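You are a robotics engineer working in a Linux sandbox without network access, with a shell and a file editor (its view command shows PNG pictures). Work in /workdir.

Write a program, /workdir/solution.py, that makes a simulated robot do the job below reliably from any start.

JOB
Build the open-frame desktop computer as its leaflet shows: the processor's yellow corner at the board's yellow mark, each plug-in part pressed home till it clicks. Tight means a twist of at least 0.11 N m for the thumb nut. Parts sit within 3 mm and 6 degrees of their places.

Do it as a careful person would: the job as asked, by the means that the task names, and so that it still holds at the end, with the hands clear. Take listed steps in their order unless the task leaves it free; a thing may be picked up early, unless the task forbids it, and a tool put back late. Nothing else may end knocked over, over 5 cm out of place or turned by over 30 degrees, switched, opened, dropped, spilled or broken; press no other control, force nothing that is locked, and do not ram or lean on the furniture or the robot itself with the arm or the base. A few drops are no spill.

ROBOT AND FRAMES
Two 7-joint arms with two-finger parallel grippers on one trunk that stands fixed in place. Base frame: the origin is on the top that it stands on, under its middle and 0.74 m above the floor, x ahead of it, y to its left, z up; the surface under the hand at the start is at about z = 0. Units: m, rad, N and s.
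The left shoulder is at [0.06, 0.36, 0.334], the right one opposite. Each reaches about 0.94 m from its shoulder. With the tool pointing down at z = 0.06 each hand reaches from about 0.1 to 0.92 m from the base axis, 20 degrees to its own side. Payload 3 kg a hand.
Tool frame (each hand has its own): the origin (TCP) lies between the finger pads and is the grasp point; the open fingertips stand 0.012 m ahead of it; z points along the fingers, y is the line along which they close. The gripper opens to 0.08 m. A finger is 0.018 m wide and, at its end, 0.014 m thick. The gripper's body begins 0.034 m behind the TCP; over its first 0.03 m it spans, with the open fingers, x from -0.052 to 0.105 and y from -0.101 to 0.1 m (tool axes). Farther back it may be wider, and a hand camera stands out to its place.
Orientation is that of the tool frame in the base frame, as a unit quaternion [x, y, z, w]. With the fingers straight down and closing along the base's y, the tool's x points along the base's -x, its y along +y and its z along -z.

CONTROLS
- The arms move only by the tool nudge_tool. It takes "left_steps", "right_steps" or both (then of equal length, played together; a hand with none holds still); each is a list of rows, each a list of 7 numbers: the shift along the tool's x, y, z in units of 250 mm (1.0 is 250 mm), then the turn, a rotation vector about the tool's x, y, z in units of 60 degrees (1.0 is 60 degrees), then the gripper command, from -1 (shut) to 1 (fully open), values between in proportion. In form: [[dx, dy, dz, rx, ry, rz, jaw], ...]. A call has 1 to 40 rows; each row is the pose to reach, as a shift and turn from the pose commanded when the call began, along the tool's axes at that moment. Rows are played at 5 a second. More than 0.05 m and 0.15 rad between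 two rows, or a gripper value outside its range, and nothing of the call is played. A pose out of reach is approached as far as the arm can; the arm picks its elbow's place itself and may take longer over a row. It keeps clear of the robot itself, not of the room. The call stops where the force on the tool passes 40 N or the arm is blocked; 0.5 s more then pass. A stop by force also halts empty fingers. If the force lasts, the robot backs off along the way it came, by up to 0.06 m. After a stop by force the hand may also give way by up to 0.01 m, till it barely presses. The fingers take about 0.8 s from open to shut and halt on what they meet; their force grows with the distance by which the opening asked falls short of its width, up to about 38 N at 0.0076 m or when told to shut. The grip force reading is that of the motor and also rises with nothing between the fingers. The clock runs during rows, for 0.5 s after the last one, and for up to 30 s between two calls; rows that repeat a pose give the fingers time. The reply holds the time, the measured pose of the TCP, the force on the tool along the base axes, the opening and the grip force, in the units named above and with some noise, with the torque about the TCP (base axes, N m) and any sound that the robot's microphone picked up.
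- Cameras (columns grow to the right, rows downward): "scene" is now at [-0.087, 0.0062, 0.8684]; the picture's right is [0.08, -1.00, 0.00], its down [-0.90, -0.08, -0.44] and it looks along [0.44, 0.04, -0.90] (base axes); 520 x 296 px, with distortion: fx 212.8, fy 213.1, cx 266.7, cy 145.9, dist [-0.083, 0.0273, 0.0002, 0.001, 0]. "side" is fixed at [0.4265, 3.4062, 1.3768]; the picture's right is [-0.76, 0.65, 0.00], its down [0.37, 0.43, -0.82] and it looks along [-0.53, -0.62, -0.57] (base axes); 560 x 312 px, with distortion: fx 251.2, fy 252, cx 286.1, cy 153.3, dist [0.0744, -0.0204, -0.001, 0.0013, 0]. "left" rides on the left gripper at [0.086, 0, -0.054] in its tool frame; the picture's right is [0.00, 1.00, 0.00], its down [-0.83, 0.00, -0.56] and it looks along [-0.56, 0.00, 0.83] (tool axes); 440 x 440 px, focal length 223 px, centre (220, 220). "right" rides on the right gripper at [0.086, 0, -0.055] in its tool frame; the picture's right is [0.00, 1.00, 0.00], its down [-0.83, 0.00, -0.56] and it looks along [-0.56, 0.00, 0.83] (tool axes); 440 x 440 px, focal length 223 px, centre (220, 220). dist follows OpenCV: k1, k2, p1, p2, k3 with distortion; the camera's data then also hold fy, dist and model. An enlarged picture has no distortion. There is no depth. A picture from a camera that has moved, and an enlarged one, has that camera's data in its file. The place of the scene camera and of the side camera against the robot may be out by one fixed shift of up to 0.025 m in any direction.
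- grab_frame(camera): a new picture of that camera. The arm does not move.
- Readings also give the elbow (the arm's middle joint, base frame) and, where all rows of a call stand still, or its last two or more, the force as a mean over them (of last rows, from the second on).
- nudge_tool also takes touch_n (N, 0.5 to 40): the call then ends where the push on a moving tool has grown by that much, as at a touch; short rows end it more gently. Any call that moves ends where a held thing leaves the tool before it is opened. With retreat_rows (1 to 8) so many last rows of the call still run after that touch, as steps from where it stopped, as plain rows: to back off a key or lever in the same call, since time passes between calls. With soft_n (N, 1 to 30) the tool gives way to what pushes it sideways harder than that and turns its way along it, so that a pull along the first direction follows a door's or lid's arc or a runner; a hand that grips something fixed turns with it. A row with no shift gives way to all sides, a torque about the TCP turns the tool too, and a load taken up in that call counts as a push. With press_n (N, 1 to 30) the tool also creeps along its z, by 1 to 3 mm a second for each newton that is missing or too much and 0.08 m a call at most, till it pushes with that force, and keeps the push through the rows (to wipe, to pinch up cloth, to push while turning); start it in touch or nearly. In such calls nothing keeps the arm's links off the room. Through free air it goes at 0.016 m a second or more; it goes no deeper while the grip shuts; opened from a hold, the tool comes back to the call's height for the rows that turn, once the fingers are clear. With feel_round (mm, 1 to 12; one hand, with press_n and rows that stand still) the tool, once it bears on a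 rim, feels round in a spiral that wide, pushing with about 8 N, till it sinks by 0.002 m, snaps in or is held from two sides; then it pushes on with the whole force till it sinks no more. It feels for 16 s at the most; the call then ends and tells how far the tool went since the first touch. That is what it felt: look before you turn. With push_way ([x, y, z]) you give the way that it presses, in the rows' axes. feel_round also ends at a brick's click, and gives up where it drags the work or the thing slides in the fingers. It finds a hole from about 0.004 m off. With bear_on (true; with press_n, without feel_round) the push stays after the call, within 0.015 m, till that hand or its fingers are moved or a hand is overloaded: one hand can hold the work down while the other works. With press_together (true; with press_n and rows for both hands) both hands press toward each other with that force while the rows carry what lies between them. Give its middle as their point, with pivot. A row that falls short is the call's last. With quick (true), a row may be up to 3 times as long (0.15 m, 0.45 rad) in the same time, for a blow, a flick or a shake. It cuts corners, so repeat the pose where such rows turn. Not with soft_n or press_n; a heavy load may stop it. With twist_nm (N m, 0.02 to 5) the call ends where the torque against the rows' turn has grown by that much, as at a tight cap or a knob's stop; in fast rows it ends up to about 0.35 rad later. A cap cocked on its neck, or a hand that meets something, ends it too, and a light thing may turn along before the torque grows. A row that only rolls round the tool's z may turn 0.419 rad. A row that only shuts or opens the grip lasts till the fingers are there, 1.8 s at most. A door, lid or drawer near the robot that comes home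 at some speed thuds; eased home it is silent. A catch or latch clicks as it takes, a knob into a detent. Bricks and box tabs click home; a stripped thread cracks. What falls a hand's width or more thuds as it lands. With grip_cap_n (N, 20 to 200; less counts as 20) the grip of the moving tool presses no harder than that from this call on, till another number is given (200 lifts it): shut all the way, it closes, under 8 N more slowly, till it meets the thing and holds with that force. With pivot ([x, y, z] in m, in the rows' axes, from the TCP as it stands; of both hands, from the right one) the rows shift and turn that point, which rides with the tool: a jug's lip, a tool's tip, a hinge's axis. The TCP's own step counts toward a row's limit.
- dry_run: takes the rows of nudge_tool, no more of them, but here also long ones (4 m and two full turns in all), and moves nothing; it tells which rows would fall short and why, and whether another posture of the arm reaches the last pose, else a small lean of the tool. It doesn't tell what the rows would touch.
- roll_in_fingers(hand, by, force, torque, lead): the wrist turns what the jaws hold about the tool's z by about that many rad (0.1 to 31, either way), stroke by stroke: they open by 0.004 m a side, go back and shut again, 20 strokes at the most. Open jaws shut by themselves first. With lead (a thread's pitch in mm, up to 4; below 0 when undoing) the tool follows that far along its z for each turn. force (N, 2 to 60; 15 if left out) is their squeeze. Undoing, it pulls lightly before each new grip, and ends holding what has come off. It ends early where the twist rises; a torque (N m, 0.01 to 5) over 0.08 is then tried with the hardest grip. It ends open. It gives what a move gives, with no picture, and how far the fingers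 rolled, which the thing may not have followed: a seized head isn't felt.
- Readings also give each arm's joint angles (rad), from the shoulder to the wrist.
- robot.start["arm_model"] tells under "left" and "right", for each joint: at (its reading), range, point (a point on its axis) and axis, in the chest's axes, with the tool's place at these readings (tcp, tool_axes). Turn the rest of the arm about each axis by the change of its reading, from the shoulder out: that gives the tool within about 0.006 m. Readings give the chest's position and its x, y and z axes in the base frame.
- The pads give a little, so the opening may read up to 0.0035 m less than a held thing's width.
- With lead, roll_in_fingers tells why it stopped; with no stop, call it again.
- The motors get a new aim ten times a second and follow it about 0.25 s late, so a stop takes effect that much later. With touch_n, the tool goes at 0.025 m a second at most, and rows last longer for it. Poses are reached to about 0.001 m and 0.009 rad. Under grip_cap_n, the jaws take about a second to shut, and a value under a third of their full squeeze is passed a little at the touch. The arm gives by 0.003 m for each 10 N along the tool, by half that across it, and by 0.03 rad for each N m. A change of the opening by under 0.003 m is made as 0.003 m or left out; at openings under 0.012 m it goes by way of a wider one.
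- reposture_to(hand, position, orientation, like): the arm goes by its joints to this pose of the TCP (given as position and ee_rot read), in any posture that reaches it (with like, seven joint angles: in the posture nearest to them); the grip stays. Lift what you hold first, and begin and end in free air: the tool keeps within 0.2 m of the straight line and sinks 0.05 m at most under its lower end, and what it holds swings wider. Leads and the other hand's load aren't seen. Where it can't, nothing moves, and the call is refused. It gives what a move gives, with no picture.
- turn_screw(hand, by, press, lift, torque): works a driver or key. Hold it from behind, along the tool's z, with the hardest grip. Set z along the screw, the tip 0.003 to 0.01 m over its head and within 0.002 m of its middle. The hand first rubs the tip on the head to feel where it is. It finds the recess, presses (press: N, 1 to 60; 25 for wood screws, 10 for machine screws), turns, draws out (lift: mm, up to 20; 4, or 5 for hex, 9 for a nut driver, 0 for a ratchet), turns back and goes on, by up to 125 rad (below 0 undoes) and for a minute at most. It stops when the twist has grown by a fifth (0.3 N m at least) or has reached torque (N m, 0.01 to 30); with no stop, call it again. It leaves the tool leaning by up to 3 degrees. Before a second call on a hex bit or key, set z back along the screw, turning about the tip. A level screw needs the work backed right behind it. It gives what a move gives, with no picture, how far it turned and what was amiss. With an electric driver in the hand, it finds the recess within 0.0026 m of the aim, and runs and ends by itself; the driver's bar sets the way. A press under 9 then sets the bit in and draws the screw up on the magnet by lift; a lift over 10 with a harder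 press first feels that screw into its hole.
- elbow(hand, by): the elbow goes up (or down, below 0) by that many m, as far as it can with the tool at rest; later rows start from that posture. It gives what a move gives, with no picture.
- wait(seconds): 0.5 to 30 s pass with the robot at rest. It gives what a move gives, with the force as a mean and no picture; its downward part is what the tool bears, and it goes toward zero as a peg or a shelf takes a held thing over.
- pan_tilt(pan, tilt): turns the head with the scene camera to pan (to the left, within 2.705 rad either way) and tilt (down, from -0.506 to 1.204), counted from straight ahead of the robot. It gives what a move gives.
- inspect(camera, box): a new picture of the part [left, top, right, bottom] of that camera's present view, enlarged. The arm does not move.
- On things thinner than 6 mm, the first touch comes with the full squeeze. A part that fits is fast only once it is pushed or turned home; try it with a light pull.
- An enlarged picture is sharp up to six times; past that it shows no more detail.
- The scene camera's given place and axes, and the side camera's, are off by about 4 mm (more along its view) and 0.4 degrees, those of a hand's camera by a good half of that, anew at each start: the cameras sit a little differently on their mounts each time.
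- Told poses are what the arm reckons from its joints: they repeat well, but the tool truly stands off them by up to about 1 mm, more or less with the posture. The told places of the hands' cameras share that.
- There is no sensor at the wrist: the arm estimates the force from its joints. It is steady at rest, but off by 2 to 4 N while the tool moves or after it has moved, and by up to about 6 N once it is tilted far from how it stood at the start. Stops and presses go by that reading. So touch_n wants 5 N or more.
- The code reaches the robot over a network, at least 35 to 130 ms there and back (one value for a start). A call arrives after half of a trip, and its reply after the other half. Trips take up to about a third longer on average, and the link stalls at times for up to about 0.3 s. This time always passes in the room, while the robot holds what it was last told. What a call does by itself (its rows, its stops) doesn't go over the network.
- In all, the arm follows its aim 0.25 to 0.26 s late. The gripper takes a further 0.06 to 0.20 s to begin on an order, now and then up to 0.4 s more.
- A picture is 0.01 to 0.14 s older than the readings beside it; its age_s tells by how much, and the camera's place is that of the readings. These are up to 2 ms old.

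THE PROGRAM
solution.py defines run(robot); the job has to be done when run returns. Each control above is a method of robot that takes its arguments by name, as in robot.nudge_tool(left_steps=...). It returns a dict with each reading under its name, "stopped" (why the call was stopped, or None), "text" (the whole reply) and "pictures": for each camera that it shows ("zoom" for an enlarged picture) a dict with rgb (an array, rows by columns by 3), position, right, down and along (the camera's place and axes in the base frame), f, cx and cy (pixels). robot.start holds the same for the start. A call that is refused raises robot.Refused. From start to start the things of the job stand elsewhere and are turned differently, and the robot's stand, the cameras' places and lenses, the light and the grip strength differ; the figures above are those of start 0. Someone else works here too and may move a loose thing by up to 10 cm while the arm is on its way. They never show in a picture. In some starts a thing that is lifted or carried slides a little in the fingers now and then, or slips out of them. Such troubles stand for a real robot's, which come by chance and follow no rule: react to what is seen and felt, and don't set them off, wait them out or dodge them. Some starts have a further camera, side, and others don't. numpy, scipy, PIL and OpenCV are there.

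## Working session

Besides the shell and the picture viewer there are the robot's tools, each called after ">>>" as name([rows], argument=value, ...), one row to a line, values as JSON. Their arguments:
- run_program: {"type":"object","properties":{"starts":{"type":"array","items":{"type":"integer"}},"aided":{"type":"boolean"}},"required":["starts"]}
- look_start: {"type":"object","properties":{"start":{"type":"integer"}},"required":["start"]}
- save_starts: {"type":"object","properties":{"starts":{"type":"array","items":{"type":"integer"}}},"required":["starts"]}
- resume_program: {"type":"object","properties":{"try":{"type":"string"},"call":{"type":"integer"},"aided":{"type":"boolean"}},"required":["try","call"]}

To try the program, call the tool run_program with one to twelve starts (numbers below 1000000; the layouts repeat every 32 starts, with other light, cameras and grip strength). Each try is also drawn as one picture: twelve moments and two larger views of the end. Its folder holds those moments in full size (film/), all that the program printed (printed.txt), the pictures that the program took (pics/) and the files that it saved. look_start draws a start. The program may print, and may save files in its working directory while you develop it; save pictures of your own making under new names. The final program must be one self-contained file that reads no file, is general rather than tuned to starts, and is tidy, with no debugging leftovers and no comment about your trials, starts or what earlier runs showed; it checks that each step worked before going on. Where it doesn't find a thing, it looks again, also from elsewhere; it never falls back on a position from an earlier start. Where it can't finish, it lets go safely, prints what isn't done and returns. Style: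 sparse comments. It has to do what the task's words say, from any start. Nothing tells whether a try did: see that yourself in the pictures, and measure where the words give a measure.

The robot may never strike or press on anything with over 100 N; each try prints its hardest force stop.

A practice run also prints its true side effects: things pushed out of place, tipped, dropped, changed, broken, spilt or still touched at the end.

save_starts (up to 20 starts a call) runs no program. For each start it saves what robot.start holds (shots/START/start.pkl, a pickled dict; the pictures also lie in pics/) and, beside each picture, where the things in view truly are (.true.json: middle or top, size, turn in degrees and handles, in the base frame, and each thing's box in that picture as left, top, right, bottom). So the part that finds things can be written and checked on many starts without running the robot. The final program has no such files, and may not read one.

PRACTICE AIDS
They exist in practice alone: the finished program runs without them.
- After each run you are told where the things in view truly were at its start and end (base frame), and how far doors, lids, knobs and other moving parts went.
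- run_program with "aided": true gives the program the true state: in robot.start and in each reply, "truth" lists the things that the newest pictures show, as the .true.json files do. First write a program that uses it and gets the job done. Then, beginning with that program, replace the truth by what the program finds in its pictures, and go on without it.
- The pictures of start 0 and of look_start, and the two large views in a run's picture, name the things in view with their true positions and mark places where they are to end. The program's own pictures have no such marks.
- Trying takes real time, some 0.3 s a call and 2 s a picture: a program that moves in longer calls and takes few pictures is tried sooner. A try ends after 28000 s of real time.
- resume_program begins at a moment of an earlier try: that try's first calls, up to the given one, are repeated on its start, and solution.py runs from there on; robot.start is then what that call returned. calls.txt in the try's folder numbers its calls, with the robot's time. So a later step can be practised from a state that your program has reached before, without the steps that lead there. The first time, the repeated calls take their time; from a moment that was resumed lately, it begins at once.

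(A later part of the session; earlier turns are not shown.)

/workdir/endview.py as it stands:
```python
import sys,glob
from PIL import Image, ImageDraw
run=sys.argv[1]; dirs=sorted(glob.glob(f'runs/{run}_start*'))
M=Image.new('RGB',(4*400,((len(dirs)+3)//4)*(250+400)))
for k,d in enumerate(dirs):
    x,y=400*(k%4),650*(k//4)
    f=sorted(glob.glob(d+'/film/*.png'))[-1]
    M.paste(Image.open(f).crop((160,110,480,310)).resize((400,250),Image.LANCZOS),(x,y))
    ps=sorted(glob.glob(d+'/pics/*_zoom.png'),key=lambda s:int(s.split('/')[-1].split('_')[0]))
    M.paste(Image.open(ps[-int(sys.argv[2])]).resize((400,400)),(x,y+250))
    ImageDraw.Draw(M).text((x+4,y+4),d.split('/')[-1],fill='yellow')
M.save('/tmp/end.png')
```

>>> run_program(starts=[247,244,231,253,225,235,238,251])

```text
start 247: the program ran to its end; ended at 2855 s after 1856 calls; force stops 1, the hardest at 40 N; side effects: none; picture: runs/060_start247/film.png
truly, at the start (base frame, m): open computer frame middle [0.257, -0.159, 0.019], turned -179.0 degrees; main board middle [0.334, 0.054, 0.036], turned -88.0 degrees; brass spacer middle [0.472, 0.095, 0.007], turned 9.0 degrees; brass spacer middle [0.431, -0.079, 0.007], turned -134.0 degrees; processor middle [0.521, 0.04, 0.002], turned -1.0 degrees; thumb nut middle [0.428, 0.098, 0.005], turned -14.0 degrees; memory module middle [0.334, -0.344, 0.026], turned -86.0 degrees; memory module middle [0.336, -0.382, 0.026], turned -86.0 degrees; graphics card middle [0.178, -0.509, 0.016], turned -39.0 degrees; wireless card middle [0.382, -0.514, 0.025], turned -86.0 degrees; boot stick middle [0.334, -0.517, 0.03], turned -86.0 degrees; power module middle [0.364, -0.425, 0.029], turned -86.0 degrees; power button module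 middle [0.62, -0.415, 0.008], turned 97.0 degrees; drive module middle [0.489, -0.365, 0.007], turned -55.0 degrees; heat sink middle [0.455, -0.238, 0.02], turned 17.0 degrees; cooling fan middle [0.533, -0.487, 0.007], turned 84.0 degrees
truly, at the end (base frame, m): open computer frame middle [0.257, -0.158, 0.019], turned 180.0 degrees; main board middle [0.256, -0.159, 0.042], turned 180.0 degrees; brass spacer middle [0.333, -0.235, 0.019], turned 8.0 degrees; brass spacer middle [0.334, -0.082, 0.019], turned -135.0 degrees; processor middle [0.266, -0.171, 0.034], turned -180.0 degrees; thumb nut middle [0.332, -0.234, 0.034], turned 168.0 degrees; thumb nut middle [0.18, -0.234, 0.034], turned 42.0 degrees; thumb nut middle [0.333, -0.082, 0.034], turned -15.0 degrees; thumb nut middle [0.181, -0.082, 0.034], turned 21.0 degrees; memory module middle [0.22, -0.163, 0.048], turned 180.0 degrees; memory module middle [0.199, -0.163, 0.048], turned 180.0 degrees; graphics card middle [0.251, -0.08, 0.067], turned 180.0 degrees; wireless card middle [0.292, -0.23, 0.047], turned 180.0 degrees; boot stick middle [0.252, -0.232, 0.053], turned 0.0 degrees; power module middle [0.179, -0.162, 0.052], turned 0.0 degrees; power button module middle [0.181, -0.113, 0.043], turned -180.0 degrees
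The wireless card slipped out of the fingers; looking for it.
The graphics card slipped out of the fingers; looking for it.
The computer is built.

start 244: the program ran to its end; ended at 2822 s after 1738 calls; force stops 0; side effects: none; picture: runs/060_start244/film.png
truly, at the start (base frame, m): open computer frame middle [0.336, -0.155, 0.019], turned -86.0 degrees; main board middle [0.34, 0.072, 0.036], turned -86.0 degrees; brass spacer middle [0.467, 0.198, 0.007], turned 18.0 degrees; brass spacer middle [0.415, 0.195, 0.007], turned 74.0 degrees; processor middle [0.475, 0.105, 0.002], turned 97.0 degrees; thumb nut middle [0.59, 0.093, 0.005], turned -87.0 degrees; thumb nut middle [0.492, -0.021, 0.005], turned -167.0 degrees; memory module middle [0.282, -0.324, 0.026], turned -85.0 degrees; memory module middle [0.286, -0.362, 0.026], turned -85.0 degrees; wireless card middle [0.336, -0.493, 0.025], turned -85.0 degrees; boot stick middle [0.288, -0.497, 0.03], turned -85.0 degrees; power module middle [0.315, -0.404, 0.029], turned -85.0 degrees; power button module middle [0.404, -0.582, 0.008], turned -124.0 degrees; drive module middle [0.625, -0.41, 0.007], turned -175.0 degrees; heat sink middle [0.533, -0.177, 0.02], turned -62.0 degrees; cooling fan middle [0.494, -0.462, 0.007], turned -74.0 degrees
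truly, at the end (base frame, m): open computer frame middle [0.332, -0.153, 0.019], turned -85.0 degrees; main board middle [0.332, -0.154, 0.042], turned -86.0 degrees; brass spacer middle [0.263, -0.236, 0.019], turned 13.0 degrees; brass spacer middle [0.402, -0.072, 0.019], turned 18.0 degrees; processor middle [0.343, -0.143, 0.034], turned -86.0 degrees; thumb nut middle [0.263, -0.235, 0.034], turned -103.0 degrees; thumb nut middle [0.414, -0.223, 0.034], turned -122.0 degrees; thumb nut middle [0.402, -0.072, 0.034], turned -34.0 degrees; memory module middle [0.339, -0.19, 0.048], turned -86.0 degrees; memory module middle [0.341, -0.21, 0.048], turned -86.0 degrees; graphics card middle [0.254, -0.165, 0.067], turned -86.0 degrees; wireless card middle [0.401, -0.113, 0.047], turned -86.0 degrees; boot stick middle [0.405, -0.152, 0.054], turned -85.0 degrees; power module middle [0.342, -0.232, 0.052], turned -86.0 degrees; power button module middle [0.292, -0.234, 0.043], turned -85.0 degrees; drive module middle [0.284, -0.144, 0.038], turned 94.0 degrees
The fan slipped out of the fingers; looking for it.
The fan slipped out of the fingers; looking for it.
The computer is built.

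start 231: the program ran to its end; ended at 2791 s after 1704 calls; force stops 1, the hardest at 40 N; side effects: none; picture: runs/060_start231/film.png
truly, at the start (base frame, m): open computer frame middle [0.297, -0.141, 0.019], turned 1.0 degrees; main board middle [0.318, 0.131, 0.036], turned -95.0 degrees; brass spacer middle [0.442, 0.096, 0.007], turned 84.0 degrees; processor middle [0.484, -0.024, 0.016], turned -5.0 degrees; thumb nut middle [0.469, 0.216, 0.005], turned -104.0 degrees; thumb nut middle [0.484, 0.139, 0.005], turned 74.0 degrees; memory module middle [0.346, -0.292, 0.026], turned -90.0 degrees; memory module middle [0.346, -0.33, 0.026], turned -90.0 degrees; graphics card middle [0.394, -0.575, 0.01], turned -162.0 degrees; wireless card middle [0.384, -0.465, 0.025], turned -90.0 degrees; boot stick middle [0.336, -0.465, 0.03], turned -90.0 degrees; power module middle [0.371, -0.375, 0.029], turned -90.0 degrees; drive module middle [0.544, -0.423, 0.007], turned -173.0 degrees; heat sink middle [0.476, -0.124, 0.02], turned -82.0 degrees; cooling fan middle [0.48, -0.23, 0.007], turned -90.0 degrees; computer leaflet middle [0.633, -0.11, 0.133], turned -90.0 degrees
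truly, at the end (base frame, m): open computer frame middle [0.294, -0.141, 0.019], turned 1.0 degrees; main board middle [0.294, -0.142, 0.042], turned 0.0 degrees; brass spacer middle [0.371, -0.217, 0.019], turned 72.0 degrees; brass spacer middle [0.22, -0.218, 0.019], turned 178.0 degrees; processor middle [0.284, -0.13, 0.034], turned 1.0 degrees; thumb nut middle [0.371, -0.216, 0.034], turned 147.0 degrees; thumb nut middle [0.37, -0.064, 0.034], turned 29.0 degrees; thumb nut middle [0.219, -0.218, 0.034], turned 70.0 degrees; thumb nut middle [0.218, -0.066, 0.034], turned -48.0 degrees; memory module middle [0.33, -0.137, 0.048], turned 0.0 degrees; memory module middle [0.351, -0.137, 0.048], turned 0.0 degrees; graphics card middle [0.3, -0.22, 0.067], turned 0.0 degrees; wireless card middle [0.257, -0.07, 0.047], turned 0.0 degrees; boot stick middle [0.297, -0.069, 0.053], turned 0.0 degrees; power module middle [0.371, -0.137, 0.052], turned 0.0 degrees; power button module middle [0.371, -0.187, 0.044], turned -179.0 degrees
The memory module slipped out of the fingers; looking for it.
The computer is built.

start 253: the program ran to its end; ended at 2981 s after 1912 calls; force stops 0; side effects: none; picture: runs/060_start253/film.png
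truly, at the start (base frame, m): open computer frame middle [0.356, -0.16, 0.019], turned -90.0 degrees; main board middle [0.304, 0.05, 0.036], turned -90.0 degrees; brass spacer middle [0.525, 0.023, 0.007], turned -74.0 degrees; processor middle [0.528, 0.094, 0.002], turned 104.0 degrees; memory module middle [0.323, -0.337, 0.026], turned -95.0 degrees; memory module middle [0.32, -0.375, 0.026], turned -95.0 degrees; graphics card middle [0.56, -0.528, 0.01], turned -65.0 degrees; power module middle [0.341, -0.422, 0.029], turned -95.0 degrees; power button module middle [0.186, -0.096, 0.008], turned -80.0 degrees; drive module middle [0.527, -0.339, 0.007], turned -87.0 degrees; heat sink middle [0.532, -0.233, 0.02], turned -85.0 degrees; cooling fan middle [0.463, 0.005, 0.007], turned 115.0 degrees; computer leaflet middle [0.683, -0.16, 0.133], turned -90.0 degrees; card holder middle [0.281, -0.422, 0.01], turned -95.0 degrees; processor block middle [0.531, -0.08, 0.007], turned -90.0 degrees
truly, at the end (base frame, m): open computer frame middle [0.354, -0.159, 0.019], turned -89.0 degrees; main board middle [0.353, -0.159, 0.042], turned -90.0 degrees; brass spacer middle [0.429, -0.083, 0.019], turned -65.0 degrees; processor middle [0.365, -0.149, 0.034], turned -90.0 degrees; thumb nut middle [0.43, -0.235, 0.034], turned 161.0 degrees; thumb nut middle [0.429, -0.083, 0.034], turned -148.0 degrees; memory module middle [0.357, -0.195, 0.048], turned -89.0 degrees; memory module middle [0.358, -0.216, 0.048], turned -90.0 degrees; graphics card middle [0.275, -0.165, 0.067], turned -90.0 degrees; wireless card middle [0.425, -0.123, 0.047], turned -89.0 degrees; boot stick middle [0.426, -0.163, 0.053], turned -89.0 degrees; power module middle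 [0.358, -0.237, 0.052], turned -90.0 degrees; power button module middle [0.308, -0.236, 0.043], turned 90.0 degrees; drive module middle [0.306, -0.146, 0.038], turned -90.0 degrees; heat sink middle [0.365, -0.149, 0.056], turned -90.0 degrees; cooling fan middle [0.365, -0.149, 0.077], turned 91.0 degrees
The spacer slipped out of the fingers; looking for it.
The graphics card slipped out of the fingers; looking for it.
The graphics card slipped out of the fingers; looking for it.
The computer is built.

start 225: the program ran to its end; ended at 2317 s after 1468 calls; force stops 1, the hardest at 40 N; side effects: none; picture: runs/060_start225/film.png
truly, at the start (base frame, m): open computer frame middle [0.353, -0.061, 0.019], turned -88.0 degrees; main board middle [0.33, 0.17, 0.036], turned -90.0 degrees; brass spacer middle [0.449, 0.104, 0.007], turned 180.0 degrees; brass spacer middle [0.591, 0.228, 0.007], turned 123.0 degrees; brass spacer middle [0.512, 0.227, 0.007], turned -122.0 degrees; processor middle [0.509, 0.148, 0.002], turned 168.0 degrees; memory module middle [0.365, -0.293, 0.026], turned -87.0 degrees; memory module middle [0.367, -0.331, 0.026], turned -87.0 degrees; graphics card middle [0.452, -0.553, 0.014], turned -33.0 degrees; wireless card middle [0.413, -0.463, 0.025], turned -87.0 degrees; boot stick middle [0.365, -0.466, 0.03], turned -87.0 degrees; power module middle [0.394, -0.374, 0.029], turned -87.0 degrees; power button module middle [0.23, -0.214, 0.008], turned 60.0 degrees; drive module middle [0.556, -0.32, 0.007], turned -73.0 degrees; heat sink middle [0.53, -0.076, 0.02], turned -86.0 degrees; cooling fan middle [0.528, -0.212, 0.007], turned -80.0 degrees
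truly, at the end (base frame, m): open computer frame middle [0.352, -0.062, 0.019], turned -87.0 degrees; main board middle [0.353, -0.063, 0.042], turned -87.0 degrees; brass spacer middle [0.274, 0.01, 0.019], turned -178.0 degrees; brass spacer middle [0.432, -0.135, 0.019], turned 86.0 degrees; brass spacer middle [0.426, 0.017, 0.019], turned -129.0 degrees; processor middle [0.365, -0.052, 0.034], turned -87.0 degrees; thumb nut middle [0.432, -0.135, 0.034], turned 98.0 degrees; thumb nut middle [0.425, 0.017, 0.034], turned 150.0 degrees; thumb nut middle [0.28, -0.142, 0.034], turned -72.0 degrees; memory module middle [0.359, -0.099, 0.048], turned -87.0 degrees; memory module middle [0.36, -0.12, 0.048], turned -88.0 degrees; graphics card middle [0.275, -0.071, 0.067], turned -88.0 degrees; wireless card middle [0.423, -0.024, 0.047], turned -88.0 degrees; boot stick middle [0.426, -0.064, 0.053], turned -87.0 degrees; power module middle [0.361, -0.139, 0.052], turned -88.0 degrees; power button module middle [0.31, -0.141, 0.043], turned 93.0 degrees
The computer is built.

start 235: the program ran to its end; ended at 2666 s after 1657 calls; force stops 0; side effects: none; picture: runs/060_start235/film.png
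truly, at the start (base frame, m): open computer frame middle [0.364, -0.055, 0.019], turned -88.0 degrees; main board middle [0.325, 0.176, 0.036], turned -92.0 degrees; brass spacer middle [0.528, 0.258, 0.007], turned 69.0 degrees; processor middle [0.456, 0.199, 0.002], turned 5.0 degrees; thumb nut middle [0.527, 0.101, 0.005], turned -93.0 degrees; thumb nut middle [0.562, 0.071, 0.005], turned 4.0 degrees; thumb nut middle [0.521, 0.35, 0.005], turned -57.0 degrees; memory module middle [0.396, -0.242, 0.026], turned -90.0 degrees; memory module middle [0.396, -0.28, 0.026], turned -90.0 degrees; graphics card middle [0.151, -0.194, 0.01], turned -18.0 degrees; power module middle [0.421, -0.325, 0.029], turned -90.0 degrees; drive module middle [0.569, -0.319, 0.007], turned 54.0 degrees; heat sink middle [0.541, -0.065, 0.02], turned -90.0 degrees; cooling fan middle [0.537, -0.179, 0.007], turned 164.0 degrees; computer leaflet middle [0.688, -0.031, 0.133], turned -91.0 degrees; processor block middle [0.531, 0.02, 0.007], turned -90.0 degrees
truly, at the end (base frame, m): open computer frame middle [0.363, -0.052, 0.019], turned -89.0 degrees; main board middle [0.362, -0.052, 0.042], turned -89.0 degrees; brass spacer middle [0.437, 0.025, 0.019], turned 70.0 degrees; processor middle [0.373, -0.042, 0.034], turned -89.0 degrees; thumb nut middle [0.285, 0.023, 0.034], turned -180.0 degrees; thumb nut middle [0.288, -0.129, 0.034], turned 47.0 degrees; thumb nut middle [0.437, 0.026, 0.034], turned 168.0 degrees; thumb nut middle [0.44, -0.126, 0.034], turned -179.0 degrees; memory module middle [0.367, -0.088, 0.048], turned -89.0 degrees; memory module middle [0.367, -0.109, 0.048], turned -89.0 degrees; graphics card middle [0.284, -0.059, 0.067],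 turned -89.0 degrees; wireless card middle [0.433, -0.014, 0.047], turned -89.0 degrees; boot stick middle [0.435, -0.054, 0.053], turned -89.0 degrees; power module middle [0.367, -0.129, 0.052], turned -89.0 degrees; power button module middle [0.317, -0.129, 0.043], turned -89.0 degrees; drive module middle [0.315, -0.039, 0.038], turned 91.0 degrees
The spacer slipped out of the fingers; looking for it.
The memory module slipped out of the fingers; looking for it.
The power module slipped out of the fingers; looking for it.
The computer is built.

start 238: the program ran to its end; ended at 2514 s after 1596 calls; force stops 0; side effects: none; picture: runs/060_start238/film.png
truly, at the start (base frame, m): open computer frame middle [0.353, 0.032, 0.019], turned -89.0 degrees; main board middle [0.324, 0.317, 0.036], turned -100.0 degrees; brass spacer middle [0.451, 0.327, 0.007], turned -130.0 degrees; brass spacer middle [0.369, 0.182, 0.007], turned -13.0 degrees; brass spacer middle [0.487, 0.09, 0.007], turned -18.0 degrees; processor middle [0.507, 0.186, 0.01], turned 79.0 degrees; thumb nut middle [0.391, 0.463, 0.005], turned 15.0 degrees; thumb nut middle [0.501, 0.268, 0.005], turned -143.0 degrees; thumb nut middle [0.519, 0.333, 0.005], turned -120.0 degrees; memory module middle [0.428, -0.138, 0.026], turned -93.0 degrees; memory module middle [0.425, -0.176, 0.026], turned -93.0 degrees; graphics card middle [0.242, -0.26, 0.014], turned -94.0 degrees; wireless card middle [0.456, -0.313, 0.025], turned -93.0 degrees; boot stick middle [0.408, -0.31, 0.03], turned -93.0 degrees; power module middle [0.448, -0.222, 0.029], turned -93.0 degrees; drive module middle [0.547, -0.274, 0.007], turned 81.0 degrees
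truly, at the end (base frame, m): open computer frame middle [0.352, 0.034, 0.019], turned -89.0 degrees; main board middle [0.352, 0.033, 0.042], turned -89.0 degrees; brass spacer middle [0.278, -0.044, 0.019], turned -139.0 degrees; brass spacer middle [0.274, 0.108, 0.019], turned -13.0 degrees; brass spacer middle [0.427, 0.111, 0.019], turned -24.0 degrees; processor middle [0.364, 0.044, 0.034], turned -89.0 degrees; thumb nut middle [0.43, -0.041, 0.034], turned -114.0 degrees; thumb nut middle [0.427, 0.111, 0.034], turned 2.0 degrees; thumb nut middle [0.278, -0.044, 0.034], turned -136.0 degrees; memory module middle [0.357, -0.003, 0.048], turned -89.0 degrees; memory module middle [0.357, -0.024, 0.048], turned -89.0 degrees; graphics card middle [0.274, 0.027, 0.067], turned -89.0 degrees; wireless card middle [0.424, 0.07, 0.047], turned -89.0 degrees; boot stick middle [0.425, 0.03, 0.053], turned -89.0 degrees; power module middle [0.358, -0.044, 0.052], turned -89.0 degrees; power button module middle [0.308, -0.044, 0.043], turned -89.0 degrees
The memory module slipped out of the fingers; looking for it.
The computer is built.

start 251: the program ran to its end; ended at 2534 s after 1623 calls; force stops 1, the hardest at 40 N; side effects: none; picture: runs/060_start251/film.png
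truly, at the start (base frame, m): open computer frame middle [0.317, -0.18, 0.019], turned -1.0 degrees; main board middle [0.361, 0.081, 0.036], turned -87.0 degrees; processor middle [0.485, -0.08, 0.01], turned 22.0 degrees; memory module middle [0.434, -0.344, 0.026], turned -93.0 degrees; memory module middle [0.432, -0.382, 0.026], turned -93.0 degrees; wireless card middle [0.464, -0.518, 0.025], turned -93.0 degrees; boot stick middle [0.416, -0.516, 0.03], turned -93.0 degrees; power module middle [0.455, -0.428, 0.029], turned -93.0 degrees; power button module middle [0.365, -0.606, 0.008], turned -139.0 degrees; drive module middle [0.368, -0.652, 0.007], turned -173.0 degrees; heat sink middle [0.515, -0.245, 0.02], turned -85.0 degrees; cooling fan middle [0.519, 0.085, 0.007], turned -60.0 degrees; computer leaflet middle [0.683, -0.16, 0.133], turned -90.0 degrees; card holder middle [0.395, -0.43, 0.01], turned -93.0 degrees; processor block middle [0.494, -0.125, 0.007], turned -110.0 degrees
truly, at the end (base frame, m): open computer frame middle [0.317, -0.181, 0.019], turned -1.0 degrees; main board middle [0.318, -0.181, 0.042], turned -1.0 degrees; processor middle [0.308, -0.169, 0.034], turned -1.0 degrees; thumb nut middle [0.391, -0.258, 0.034], turned -134.0 degrees; thumb nut middle [0.242, -0.103, 0.034], turned -131.0 degrees; thumb nut middle [0.239, -0.255, 0.034], turned -54.0 degrees; memory module middle [0.354, -0.178, 0.048], turned -1.0 degrees; memory module middle [0.375, -0.178, 0.048], turned -1.0 degrees; graphics card middle [0.321, -0.26, 0.067], turned -1.0 degrees; wireless card middle [0.283, -0.109, 0.047], turned -1.0 degrees; boot stick middle [0.323, -0.108, 0.054], turned -1.0 degrees; power module middle [0.395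, -0.179, 0.052], turned 178.0 degrees; power button module middle [0.393, -0.229, 0.043], turned -1.0 degrees; drive module middle [0.303, -0.228, 0.038], turned 179.0 degrees; heat sink middle [0.308, -0.169, 0.056], turned -1.0 degrees; cooling fan middle [0.308, -0.169, 0.077], turned -91.0 degrees
The computer is built.
```

```bash
cd /workdir; python3 endview.py 060 1
```

```text
(no output)
```

View /tmp/end.png

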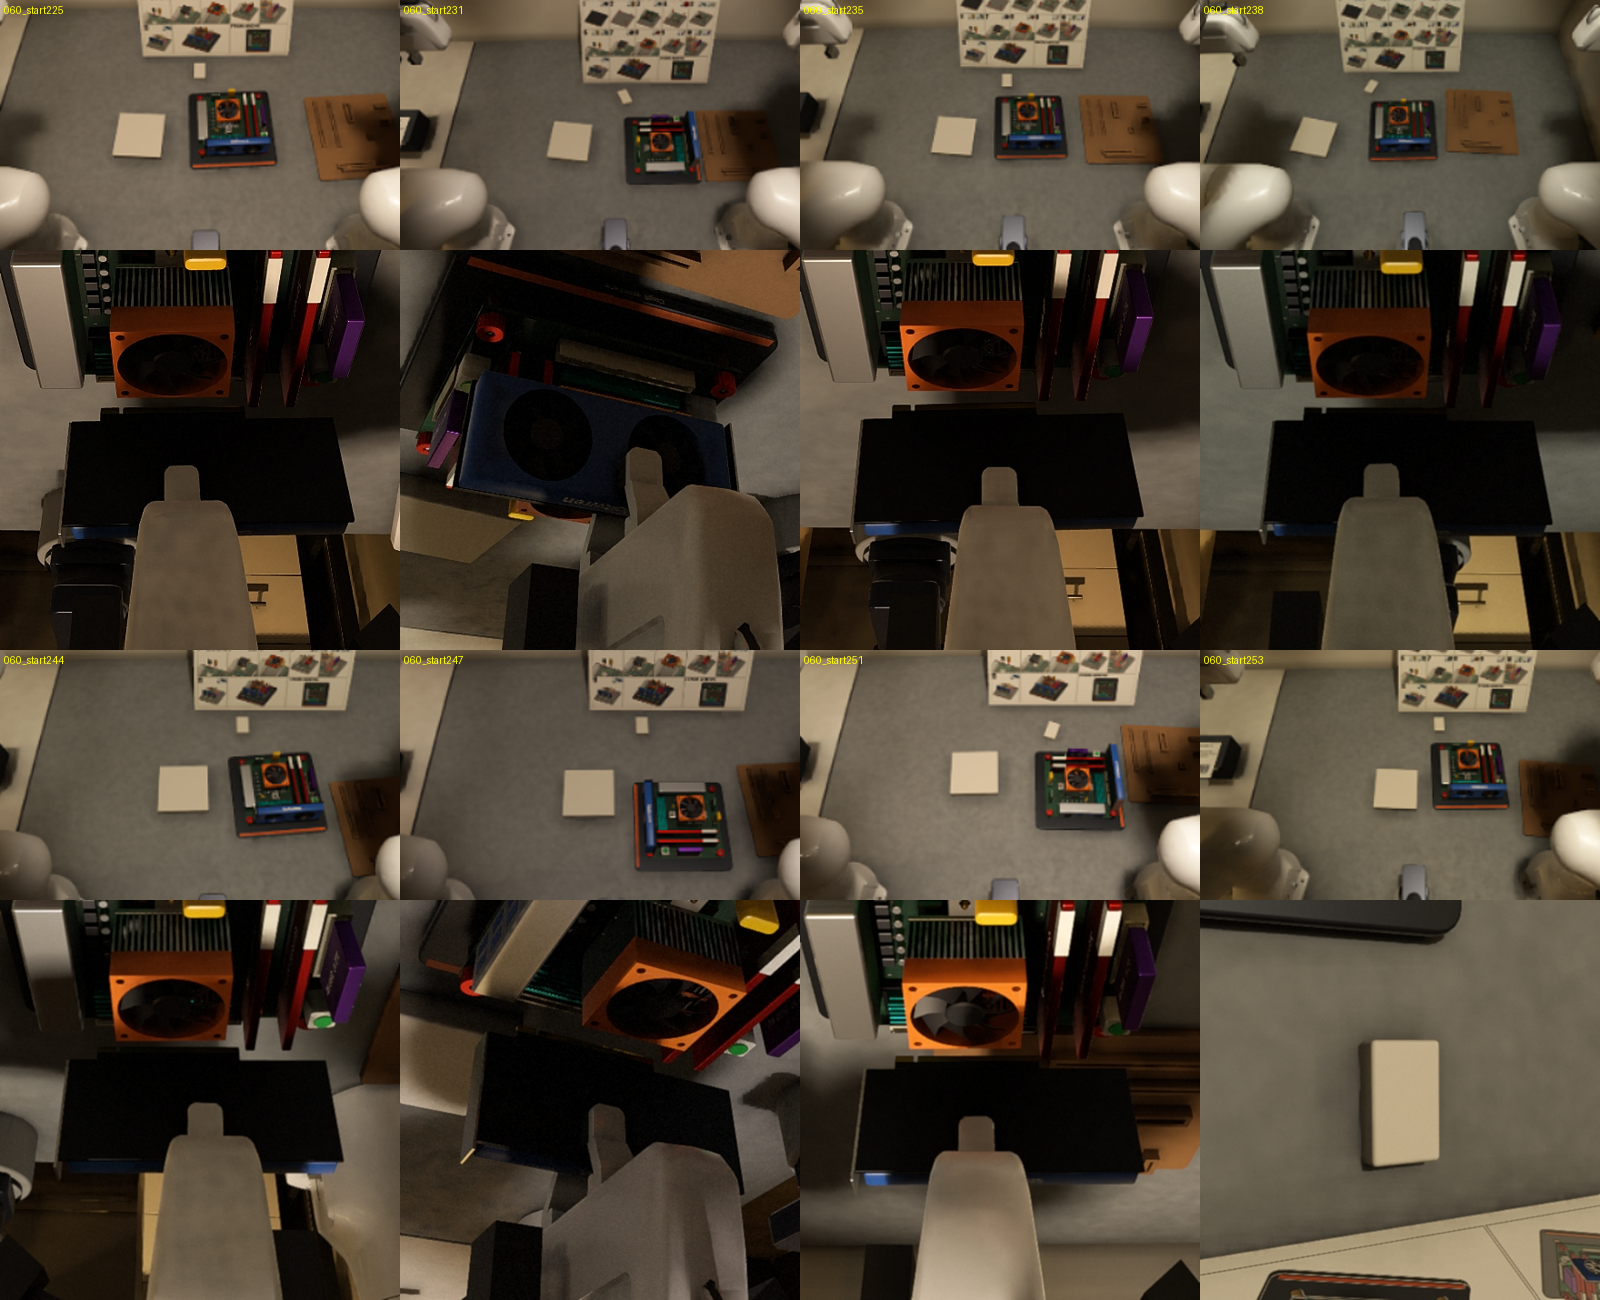

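>>> run_program(starts=[256,261,264,266,273,277,282,286])

```text
start 256: the program ran to its end; ended at 2380 s after 1496 calls; force stops 0; side effects: none; picture: runs/061_start256/film.png
truly, at the start (base frame, m): open computer frame middle [0.363, 0.08, 0.019], turned -91.0 degrees; main board middle [0.346, 0.33, 0.036], turned -92.0 degrees; brass spacer middle [0.515, 0.217, 0.007], turned 65.0 degrees; brass spacer middle [0.544, 0.466, 0.007], turned 140.0 degrees; processor middle [0.53, 0.299, 0.002], turned 92.0 degrees; thumb nut middle [0.395, 0.43, 0.005], turned 117.0 degrees; thumb nut middle [0.587, 0.47, 0.005], turned 130.0 degrees; memory module middle [0.396, -0.092, 0.026], turned -90.0 degrees; memory module middle [0.396, -0.13, 0.026], turned -90.0 degrees; graphics card middle [0.158, -0.147, 0.01], turned 89.0 degrees; wireless card middle [0.434, -0.265, 0.025], turned -90.0 degrees; power module middle [0.421, -0.175, 0.029], turned -90.0 degrees; drive module middle [0.516, -0.189, 0.007], turned -74.0 degrees; heat sink middle [0.541, 0.085, 0.02], turned -90.0 degrees; cooling fan middle [0.534, -0.063, 0.007], turned -91.0 degrees; computer leaflet middle [0.683, 0.09, 0.133], turned -90.0 degrees
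truly, at the end (base frame, m): open computer frame middle [0.361, 0.08, 0.019], turned -93.0 degrees; main board middle [0.361, 0.08, 0.042], turned -93.0 degrees; brass spacer middle [0.44, 0.153, 0.019], turned 83.0 degrees; brass spacer middle [0.434, 0.001, 0.019], turned 138.0 degrees; processor middle [0.374, 0.089, 0.034], turned -93.0 degrees; thumb nut middle [0.281, 0.008, 0.034], turned -53.0 degrees; thumb nut middle [0.44, 0.153, 0.034], turned -127.0 degrees; thumb nut middle [0.433, 0.001, 0.034], turned 15.0 degrees; memory module middle [0.364, 0.044, 0.048], turned -93.0 degrees; memory module middle [0.363, 0.023, 0.048], turned -93.0 degrees; graphics card middle [0.283, 0.078, 0.067], turned -93.0 degrees; wireless card middle [0.435, 0.112, 0.047], turned -93.0 degrees; boot stick middle [0.434, 0.072, 0.053], turned -93.0 degrees; power module middle [0.362, 0.003, 0.052], turned -93.0 degrees; power button module middle [0.312, 0.006, 0.044], turned 88.0 degrees; drive module middle [0.315, 0.096, 0.038], turned 87.0 degrees
The computer is built.

start 261: the program ran to its end; ended at 2496 s after 1510 calls; force stops 0; side effects: none; picture: runs/061_start261/film.png
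truly, at the start (base frame, m): open computer frame middle [0.362, 0.026, 0.019], turned -94.0 degrees; main board middle [0.325, 0.314, 0.036], turned -93.0 degrees; brass spacer middle [0.623, 0.323, 0.007], turned -44.0 degrees; brass spacer middle [0.542, 0.257, 0.007], turned -21.0 degrees; brass spacer middle [0.455, 0.283, 0.007], turned -69.0 degrees; processor middle [0.538, 0.169, 0.002], turned 146.0 degrees; thumb nut middle [0.444, 0.366, 0.005], turned -167.0 degrees; thumb nut middle [0.387, 0.524, 0.005], turned 158.0 degrees; thumb nut middle [0.483, 0.21, 0.005], turned 173.0 degrees; memory module middle [0.402, -0.19, 0.026], turned -89.0 degrees; memory module middle [0.403, -0.228, 0.026], turned -89.0 degrees; graphics card middle [0.079, -0.17, 0.01], turned 82.0 degrees; wireless card middle [0.444, -0.363, 0.025], turned -89.0 degrees; boot stick middle [0.396, -0.364, 0.03], turned -89.0 degrees; power module middle [0.429, -0.273, 0.029], turned -89.0 degrees; power button module middle [0.183, 0.011, 0.008], turned -115.0 degrees
truly, at the end (base frame, m): open computer frame middle [0.361, 0.029, 0.019], turned -95.0 degrees; main board middle [0.361, 0.029, 0.042], turned -95.0 degrees; brass spacer middle [0.431, -0.053, 0.019], turned -19.0 degrees; brass spacer middle [0.279, -0.041, 0.019], turned 4.0 degrees; brass spacer middle [0.443, 0.098, 0.019], turned -73.0 degrees; processor middle [0.373, 0.038, 0.034], turned -94.0 degrees; thumb nut middle [0.443, 0.099, 0.034], turned 5.0 degrees; thumb nut middle [0.431, -0.053, 0.034], turned 45.0 degrees; thumb nut middle [0.279, -0.041, 0.034], turned 4.0 degrees; thumb nut middle [0.292, 0.111, 0.034], turned 80.0 degrees; memory module middle [0.362, -0.007, 0.048], turned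 -95.0 degrees; memory module middle [0.36, -0.028, 0.048], turned -94.0 degrees; graphics card middle [0.282, 0.03, 0.067], turned -94.0 degrees; wireless card middle [0.435, 0.059, 0.047], turned -95.0 degrees; boot stick middle [0.433, 0.019, 0.053], turned -95.0 degrees; power module middle [0.358, -0.048, 0.052], turned -95.0 degrees
The computer is built.

start 264: the program ran to its end; ended at 2400 s after 1459 calls; force stops 0; side effects: none; picture: runs/061_start264/film.png
truly, at the start (base frame, m): open computer frame middle [0.295, -0.054, 0.019], turned 176.0 degrees; main board middle [0.333, 0.187, 0.036], turned -92.0 degrees; processor middle [0.485, 0.135, 0.002], turned -139.0 degrees; thumb nut middle [0.553, 0.165, 0.005], turned 1.0 degrees; memory module middle [0.359, -0.235, 0.026], turned -89.0 degrees; memory module middle [0.36, -0.273, 0.026], turned -89.0 degrees; graphics card middle [0.267, -0.484, 0.01], turned 3.0 degrees; wireless card middle [0.4, -0.407, 0.025], turned -89.0 degrees; boot stick middle [0.352, -0.408, 0.03], turned -89.0 degrees; power module middle [0.385, -0.318, 0.029], turned -89.0 degrees; power button module middle [0.538, -0.427, 0.008], turned -62.0 degrees; drive module middle [0.593, -0.336, 0.007], turned 18.0 degrees; heat sink middle [0.489, -0.073, 0.02], turned -72.0 degrees; cooling fan middle [0.537, -0.232, 0.007], turned -81.0 degrees; computer leaflet middle [0.683, -0.06, 0.133], turned -90.0 degrees; processor block middle [0.531, 0.02, 0.007], turned -90.0 degrees
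truly, at the end (base frame, m): open computer frame middle [0.293, -0.055, 0.019], turned 175.0 degrees; main board middle [0.292, -0.055, 0.042], turned 175.0 degrees; brass spacer middle [0.375, 0.015, 0.019], turned 45.0 degrees; processor middle [0.301, -0.068, 0.034], turned 175.0 degrees; thumb nut middle [0.362, -0.137, 0.034], turned -82.0 degrees; thumb nut middle [0.375, 0.014, 0.034], turned 82.0 degrees; thumb nut middle [0.211, -0.124, 0.034], turned -146.0 degrees; memory module middle [0.256, -0.056, 0.048], turned 175.0 degrees; memory module middle [0.235, -0.054, 0.048], turned 175.0 degrees; graphics card middle [0.293, 0.023, 0.067], turned 175.0 degrees; wireless card middle [0.322, -0.13, 0.047], turned 175.0 degrees; boot stick middle [0.282, -0.128, 0.053], turned -5.0 degrees; power module middle [0.215, -0.053, 0.052], turned -5.0 degrees; power button module middle [0.221, -0.003, 0.044], turned -5.0 degrees; drive module middle [0.31, -0.01, 0.038], turned 175.0 degrees; heat sink middle [0.301, -0.068, 0.056], turned -5.0 degrees
The computer is built.

start 266: the program ran to its end; ended at 2459 s after 1570 calls; force stops 0; side effects: none; picture: runs/061_start266/film.png
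truly, at the start (base frame, m): open computer frame middle [0.349, 0.043, 0.019], turned -86.0 degrees; main board middle [0.283, 0.271, 0.036], turned -95.0 degrees; brass spacer middle [0.422, 0.43, 0.007], turned -42.0 degrees; brass spacer middle [0.576, 0.395, 0.007], turned 131.0 degrees; processor middle [0.478, 0.209, 0.002], turned 79.0 degrees; thumb nut middle [0.463, 0.347, 0.005], turned 103.0 degrees; thumb nut middle [0.47, 0.286, 0.005], turned 11.0 degrees; thumb nut middle [0.538, 0.486, 0.005], turned 59.0 degrees; thumb nut middle [0.529, 0.3, 0.005], turned 1.0 degrees; memory module middle [0.376, -0.147, 0.026], turned -86.0 degrees; memory module middle [0.378, -0.185, 0.026], turned -86.0 degrees; graphics card middle [0.164, -0.213, 0.014], turned -21.0 degrees; wireless card middle [0.425, -0.317, 0.025], turned -86.0 degrees; boot stick middle [0.377, -0.32, 0.03], turned -86.0 degrees; power module middle [0.406, -0.228, 0.029], turned -86.0 degrees; power button module middle [0.345, -0.307, 0.016], turned 69.0 degrees
truly, at the end (base frame, m): open computer frame middle [0.346, 0.044, 0.019], turned -86.0 degrees; main board middle [0.347, 0.043, 0.042], turned -86.0 degrees; brass spacer middle [0.265, 0.114, 0.019], turned -58.0 degrees; brass spacer middle [0.416, 0.125, 0.019], turned 125.0 degrees; processor middle [0.358, 0.054, 0.034], turned -86.0 degrees; thumb nut middle [0.276, -0.038, 0.034], turned 79.0 degrees; thumb nut middle [0.264, 0.113, 0.034], turned -60.0 degrees; thumb nut middle [0.428, -0.026, 0.034], turned -93.0 degrees; thumb nut middle [0.416, 0.125, 0.034], turned 158.0 degrees; memory module middle [0.353, 0.007, 0.048], turned -86.0 degrees; memory module middle [0.355, -0.014, 0.048], turned -86.0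 degrees; graphics card middle [0.269, 0.032, 0.067], turned -86.0 degrees; wireless card middle [0.415, 0.084, 0.047], turned -85.0 degrees; boot stick middle [0.42, 0.045, 0.053], turned -85.0 degrees; power module middle [0.357, -0.033, 0.052], turned -85.0 degrees; power button module middle [0.307, -0.036, 0.044], turned -85.0 degrees
The processor slipped out of the fingers; looking for it.
The memory module slipped out of the fingers; looking for it.
The computer is built.

start 273: the program ran to its end; ended at 2668 s after 1739 calls; force stops 0; side effects: none; picture: runs/061_start273/film.png
truly, at the start (base frame, m): open computer frame middle [0.356, 0.04, 0.019], turned -90.0 degrees; main board middle [0.331, 0.31, 0.036], turned -81.0 degrees; brass spacer middle [0.456, 0.186, 0.007], turned -70.0 degrees; brass spacer middle [0.35, 0.183, 0.007], turned -60.0 degrees; processor middle [0.53, 0.247, 0.002], turned -15.0 degrees; thumb nut middle [0.491, 0.363, 0.005], turned 21.0 degrees; thumb nut middle [0.478, 0.277, 0.005], turned -58.0 degrees; memory module middle [0.317, -0.132, 0.026], turned -88.0 degrees; memory module middle [0.318, -0.17, 0.026], turned -88.0 degrees; graphics card middle [0.181, -0.161, 0.044], turned 12.0 degrees; boot stick middle [0.313, -0.305, 0.03], turned -88.0 degrees; power module middle [0.345, -0.214, 0.029], turned -88.0 degrees; power button module middle [0.318, -0.108, 0.016], turned 84.0 degrees; drive module middle [0.456, -0.433, 0.007], turned 12.0 degrees; heat sink middle [0.532, -0.015, 0.02], turned -80.0 degrees; cooling fan middle [0.491, -0.199, 0.007], turned -106.0 degrees
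truly, at the end (base frame, m): open computer frame middle [0.354, 0.043, 0.019], turned -89.0 degrees; main board middle [0.354, 0.042, 0.042], turned -89.0 degrees; brass spacer middle [0.429, 0.12, 0.019], turned -69.0 degrees; brass spacer middle [0.277, 0.118, 0.019], turned -73.0 degrees; processor middle [0.366, 0.052, 0.034], turned -89.0 degrees; thumb nut middle [0.279, -0.034, 0.034], turned -25.0 degrees; thumb nut middle [0.431, -0.032, 0.034], turned -84.0 degrees; thumb nut middle [0.429, 0.12, 0.034], turned 93.0 degrees; memory module middle [0.358, 0.006, 0.048], turned -89.0 degrees; memory module middle [0.359, -0.015, 0.048], turned -89.0 degrees; graphics card middle [0.275, 0.036, 0.067], turned -90.0 degrees; wireless card middle [0.425, 0.079, 0.047], turned -89.0 degrees; boot stick middle [0.427, 0.039, 0.053], turned -90.0 degrees; power module middle [0.359, -0.035, 0.052], turned -90.0 degrees; power button module middle [0.309, -0.035, 0.043], turned -89.0 degrees; drive module middle [0.307, 0.055, 0.038], turned 91.0 degrees
The computer is built.

start 277: the program ran to its end; ended at 2595 s after 1604 calls; force stops 0; side effects: none; picture: runs/061_start277/film.png
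truly, at the start (base frame, m): open computer frame middle [0.372, -0.173, 0.019], turned -88.0 degrees; main board middle [0.239, 0.082, 0.036], turned -71.0 degrees; brass spacer middle [0.579, 0.081, 0.007], turned -177.0 degrees; brass spacer middle [0.44, 0.136, 0.007], turned 40.0 degrees; brass spacer middle [0.518, 0.108, 0.007], turned 69.0 degrees; processor middle [0.427, 0.041, 0.002], turned 15.0 degrees; thumb nut middle [0.483, 0.034, 0.005], turned -177.0 degrees; thumb nut middle [0.502, 0.173, 0.005], turned -134.0 degrees; memory module middle [0.409, -0.356, 0.026], turned -92.0 degrees; memory module middle [0.408, -0.394, 0.026], turned -92.0 degrees; wireless card middle [0.442, -0.53, 0.025], turned -92.0 degrees; boot stick middle [0.394, -0.528, 0.03], turned -92.0 degrees; power module middle [0.432, -0.44, 0.029], turned -92.0 degrees; power button module middle [0.158, -0.299, 0.008], turned 15.0 degrees; drive module middle [0.547, -0.379, 0.007], turned -61.0 degrees; heat sink middle [0.541, -0.165, 0.02], turned -90.0 degrees
truly, at the end (base frame, m): open computer frame middle [0.37, -0.174, 0.019], turned -88.0 degrees; main board middle [0.371, -0.175, 0.042], turned -88.0 degrees; brass spacer middle [0.297, -0.254, 0.019], turned -154.0 degrees; brass spacer middle [0.291, -0.102, 0.019], turned 42.0 degrees; brass spacer middle [0.443, -0.095, 0.019], turned 63.0 degrees; processor middle [0.382, -0.164, 0.034], turned -88.0 degrees; thumb nut middle [0.443, -0.095, 0.034], turned -60.0 degrees; thumb nut middle [0.449, -0.247, 0.034], turned 91.0 degrees; thumb nut middle [0.297, -0.253, 0.034], turned -157.0 degrees; memory module middle [0.376, -0.211, 0.048], turned -88.0 degrees; memory module middle [0.377, -0.231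, 0.048], turned -88.0 degrees; graphics card middle [0.293, -0.183, 0.067], turned -88.0 degrees; wireless card middle [0.441, -0.136, 0.047], turned -88.0 degrees; boot stick middle [0.444, -0.176, 0.053], turned -88.0 degrees; power module middle [0.378, -0.251, 0.052], turned -87.0 degrees; power button module middle [0.328, -0.253, 0.043], turned -87.0 degrees
The computer is built.

start 282: the program ran to its end; ended at 2703 s after 1640 calls; force stops 1, the hardest at 40 N; side effects: none; picture: runs/061_start282/film.png
truly, at the start (base frame, m): open computer frame middle [0.276, -0.04, 0.019], turned -90.0 degrees; main board middle [0.253, 0.183, 0.036], turned -88.0 degrees; brass spacer middle [0.4, 0.297, 0.007], turned 6.0 degrees; brass spacer middle [0.481, 0.279, 0.007], turned 160.0 degrees; brass spacer middle [0.448, 0.17, 0.007], turned 30.0 degrees; processor middle [0.385, 0.199, 0.002], turned 10.0 degrees; thumb nut middle [0.435, 0.125, 0.005], turned 39.0 degrees; thumb nut middle [0.501, 0.2, 0.005], turned 132.0 degrees; thumb nut middle [0.39, 0.25, 0.005], turned 162.0 degrees; thumb nut middle [0.453, 0.389, 0.005], turned 98.0 degrees; memory module middle [0.358, -0.193, 0.026], turned -90.0 degrees; memory module middle [0.358, -0.231, 0.026], turned -90.0 degrees; graphics card middle [0.278, -0.327, 0.022], turned 97.0 degrees; power module middle [0.383, -0.276, 0.029], turned -90.0 degrees; drive module middle [0.483, -0.221, 0.007], turned -102.0 degrees; heat sink middle [0.487, -0.022, 0.02], turned -95.0 degrees
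truly, at the end (base frame, m): open computer frame middle [0.274, -0.036, 0.019], turned -91.0 degrees; main board middle [0.273, -0.036, 0.042], turned -91.0 degrees; brass spacer middle [0.352, 0.038, 0.019], turned -5.0 degrees; brass spacer middle [0.197, -0.11, 0.019], turned 152.0 degrees; brass spacer middle [0.2, 0.041, 0.019], turned 26.0 degrees; processor middle [0.286, -0.026, 0.034], turned -91.0 degrees; thumb nut middle [0.199, 0.041, 0.034], turned -56.0 degrees; thumb nut middle [0.197, -0.111, 0.034], turned 129.0 degrees; thumb nut middle [0.351, 0.039, 0.034], turned -98.0 degrees; thumb nut middle [0.349, -0.113, 0.034], turned -26.0 degrees; memory module middle [0.277, -0.072, 0.048], turned -91.0 degrees; memory module middle [0.276, -0.093, 0.048], turned -91.0 degrees; graphics card middle [0.195, -0.04, 0.067], turned -91.0 degrees; wireless card middle [0.346, -0.001, 0.047], turned -91.0 degrees; boot stick middle [0.346, -0.041, 0.053], turned -91.0 degrees; power module middle [0.276, -0.113, 0.052], turned -91.0 degrees
The computer is built.

start 286: the program ran to its end; ended at 2573 s after 1669 calls; force stops 0; side effects: none; picture: runs/061_start286/film.png
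truly, at the start (base frame, m): open computer frame middle [0.336, -0.07, 0.019], turned -89.0 degrees; main board middle [0.324, 0.166, 0.036], turned -82.0 degrees; brass spacer middle [0.589, 0.271, 0.007], turned -3.0 degrees; brass spacer middle [0.557, 0.073, 0.007], turned 54.0 degrees; processor middle [0.508, 0.062, 0.009], turned -30.0 degrees; thumb nut middle [0.518, 0.186, 0.005], turned -45.0 degrees; memory module middle [0.37, -0.248, 0.026], turned -92.0 degrees; memory module middle [0.368, -0.286, 0.026], turned -92.0 degrees; graphics card middle [0.338, -0.553, 0.01], turned 165.0 degrees; wireless card middle [0.4, -0.423, 0.025], turned -92.0 degrees; boot stick middle [0.352, -0.421, 0.03], turned -92.0 degrees; power module middle [0.391, -0.332, 0.029], turned -92.0 degrees; power button module middle [0.491, -0.386, 0.008], turned 166.0 degrees; drive module middle [0.643, -0.336, 0.007], turned -141.0 degrees; heat sink middle [0.507, -0.046, 0.02], turned -80.0 degrees; cooling fan middle [0.52, -0.216, 0.007], turned -89.0 degrees
truly, at the end (base frame, m): open computer frame middle [0.332, -0.067, 0.019], turned -88.0 degrees; main board middle [0.331, -0.067, 0.042], turned -89.0 degrees; brass spacer middle [0.41, -0.141, 0.019], turned -10.0 degrees; brass spacer middle [0.406, 0.01, 0.019], turned 27.0 degrees; processor middle [0.343, -0.057, 0.034], turned -89.0 degrees; thumb nut middle [0.406, 0.011, 0.034], turned 110.0 degrees; thumb nut middle [0.41, -0.141, 0.034], turned 140.0 degrees; thumb nut middle [0.258, -0.145, 0.034], turned -37.0 degrees; memory module middle [0.336, -0.103, 0.048], turned -89.0 degrees; memory module middle [0.337, -0.124, 0.048], turned -89.0 degrees; graphics card middle [0.253, -0.074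, 0.067], turned -89.0 degrees; wireless card middle [0.402, -0.029, 0.047], turned -89.0 degrees; boot stick middle [0.404, -0.069, 0.053], turned -89.0 degrees; power module middle [0.337, -0.144, 0.052], turned -89.0 degrees; power button module middle [0.287, -0.144, 0.043], turned 92.0 degrees; drive module middle [0.284, -0.054, 0.038], turned -89.0 degrees
The computer is built.
```

```bash
cd /workdir; python3 endview.py 061 1; cmp solution.py runs/061_start286/solution.py && cmp solution.py bak/final_c21a.py && echo same; grep -n "open(\|#dbg\|log(\|dump(\|truth\|pickle\|import " solution.py; grep -n "#" solution.py | grep -v "# -----" | cut -c1-170; cat runs/06[01]_start*/printed.txt | grep -c slipped; grep -l slipped runs/06[01]_start*/printed.txt | wc -l; sed -n 1,12p solution.py
```

```text
same
2:import contextlib
3:import functools
4:import itertools
5:import re
7:import cv2
8:import numpy as np
9:from scipy.ndimage import median_filter, percentile_filter
10:from scipy.spatial import ConvexHull
11:from scipy.spatial.transform import Rotation
87:    c = np.log(np.asarray(rgb, np.float32) + 12)
422:        return np.clip(np.minimum(2 * np.log(tones[..., 3] / 1.7), 3 - 0.5 * paint_distance(tones, paint)), -1, 1)
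92:# Tones as `features` gives them: brightness, red against green, yellow against blue.
105:HALO = 1.0  # pixels by which blur may swell or shrink an outline
576:# Each has its origin under its middle, with x to the right, y to the rear and z up as the leaflet draws it.
714:DRAB = CARD, SINK, BUTTON, PAD  # their colours tell little
885:ELBOW_PLAY = 25  # the robot may set its elbow this far from where it was asked to
1093:# Stretches of a pad's outline: both ends and the way out of the pad.
1388:# How many there are of each loose part, and the score with which one usually shows.
1419:        self.refused, self.barren = [], []  # tool poses that came to nothing; places where a part only seemed to be
1461:    # ---- the first look round
1554:            if thing is self.holder:  # an arm may have hidden much of it from the head camera
1598:    # ---- looking again
1709:        least = 14 if part is CARD and way[2] < 0 else 0  # held by its rounded edge alone, the card may roll
2000:# Where else to try, along and across the hand, when a part rests on the rim of its seat.
2002:# Where the hand may stand, likewise, for a first look at a thing or a seat.
2189:    # ---- looking closely
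2268:    # ---- taking
2481:    # ---- setting
2496:            if thing.part is BOARD:  # held aside, it uncovers two studs and an edge of the frame
2615:            if abs(y) > 2 and seat.part in (MEMORY, CARD):  # these could go down beside their narrow sockets
2702:    # ---- the thumb nuts
14
7
"""Builds the open-frame desktop computer. Lengths are in mm, angles in degrees unless named otherwise."""
import contextlib
import functools
import itertools
import re

import cv2
import numpy as np
from scipy.ndimage import median_filter, percentile_filter
from scipy.spatial import ConvexHull
from scipy.spatial.transform import Rotation
```

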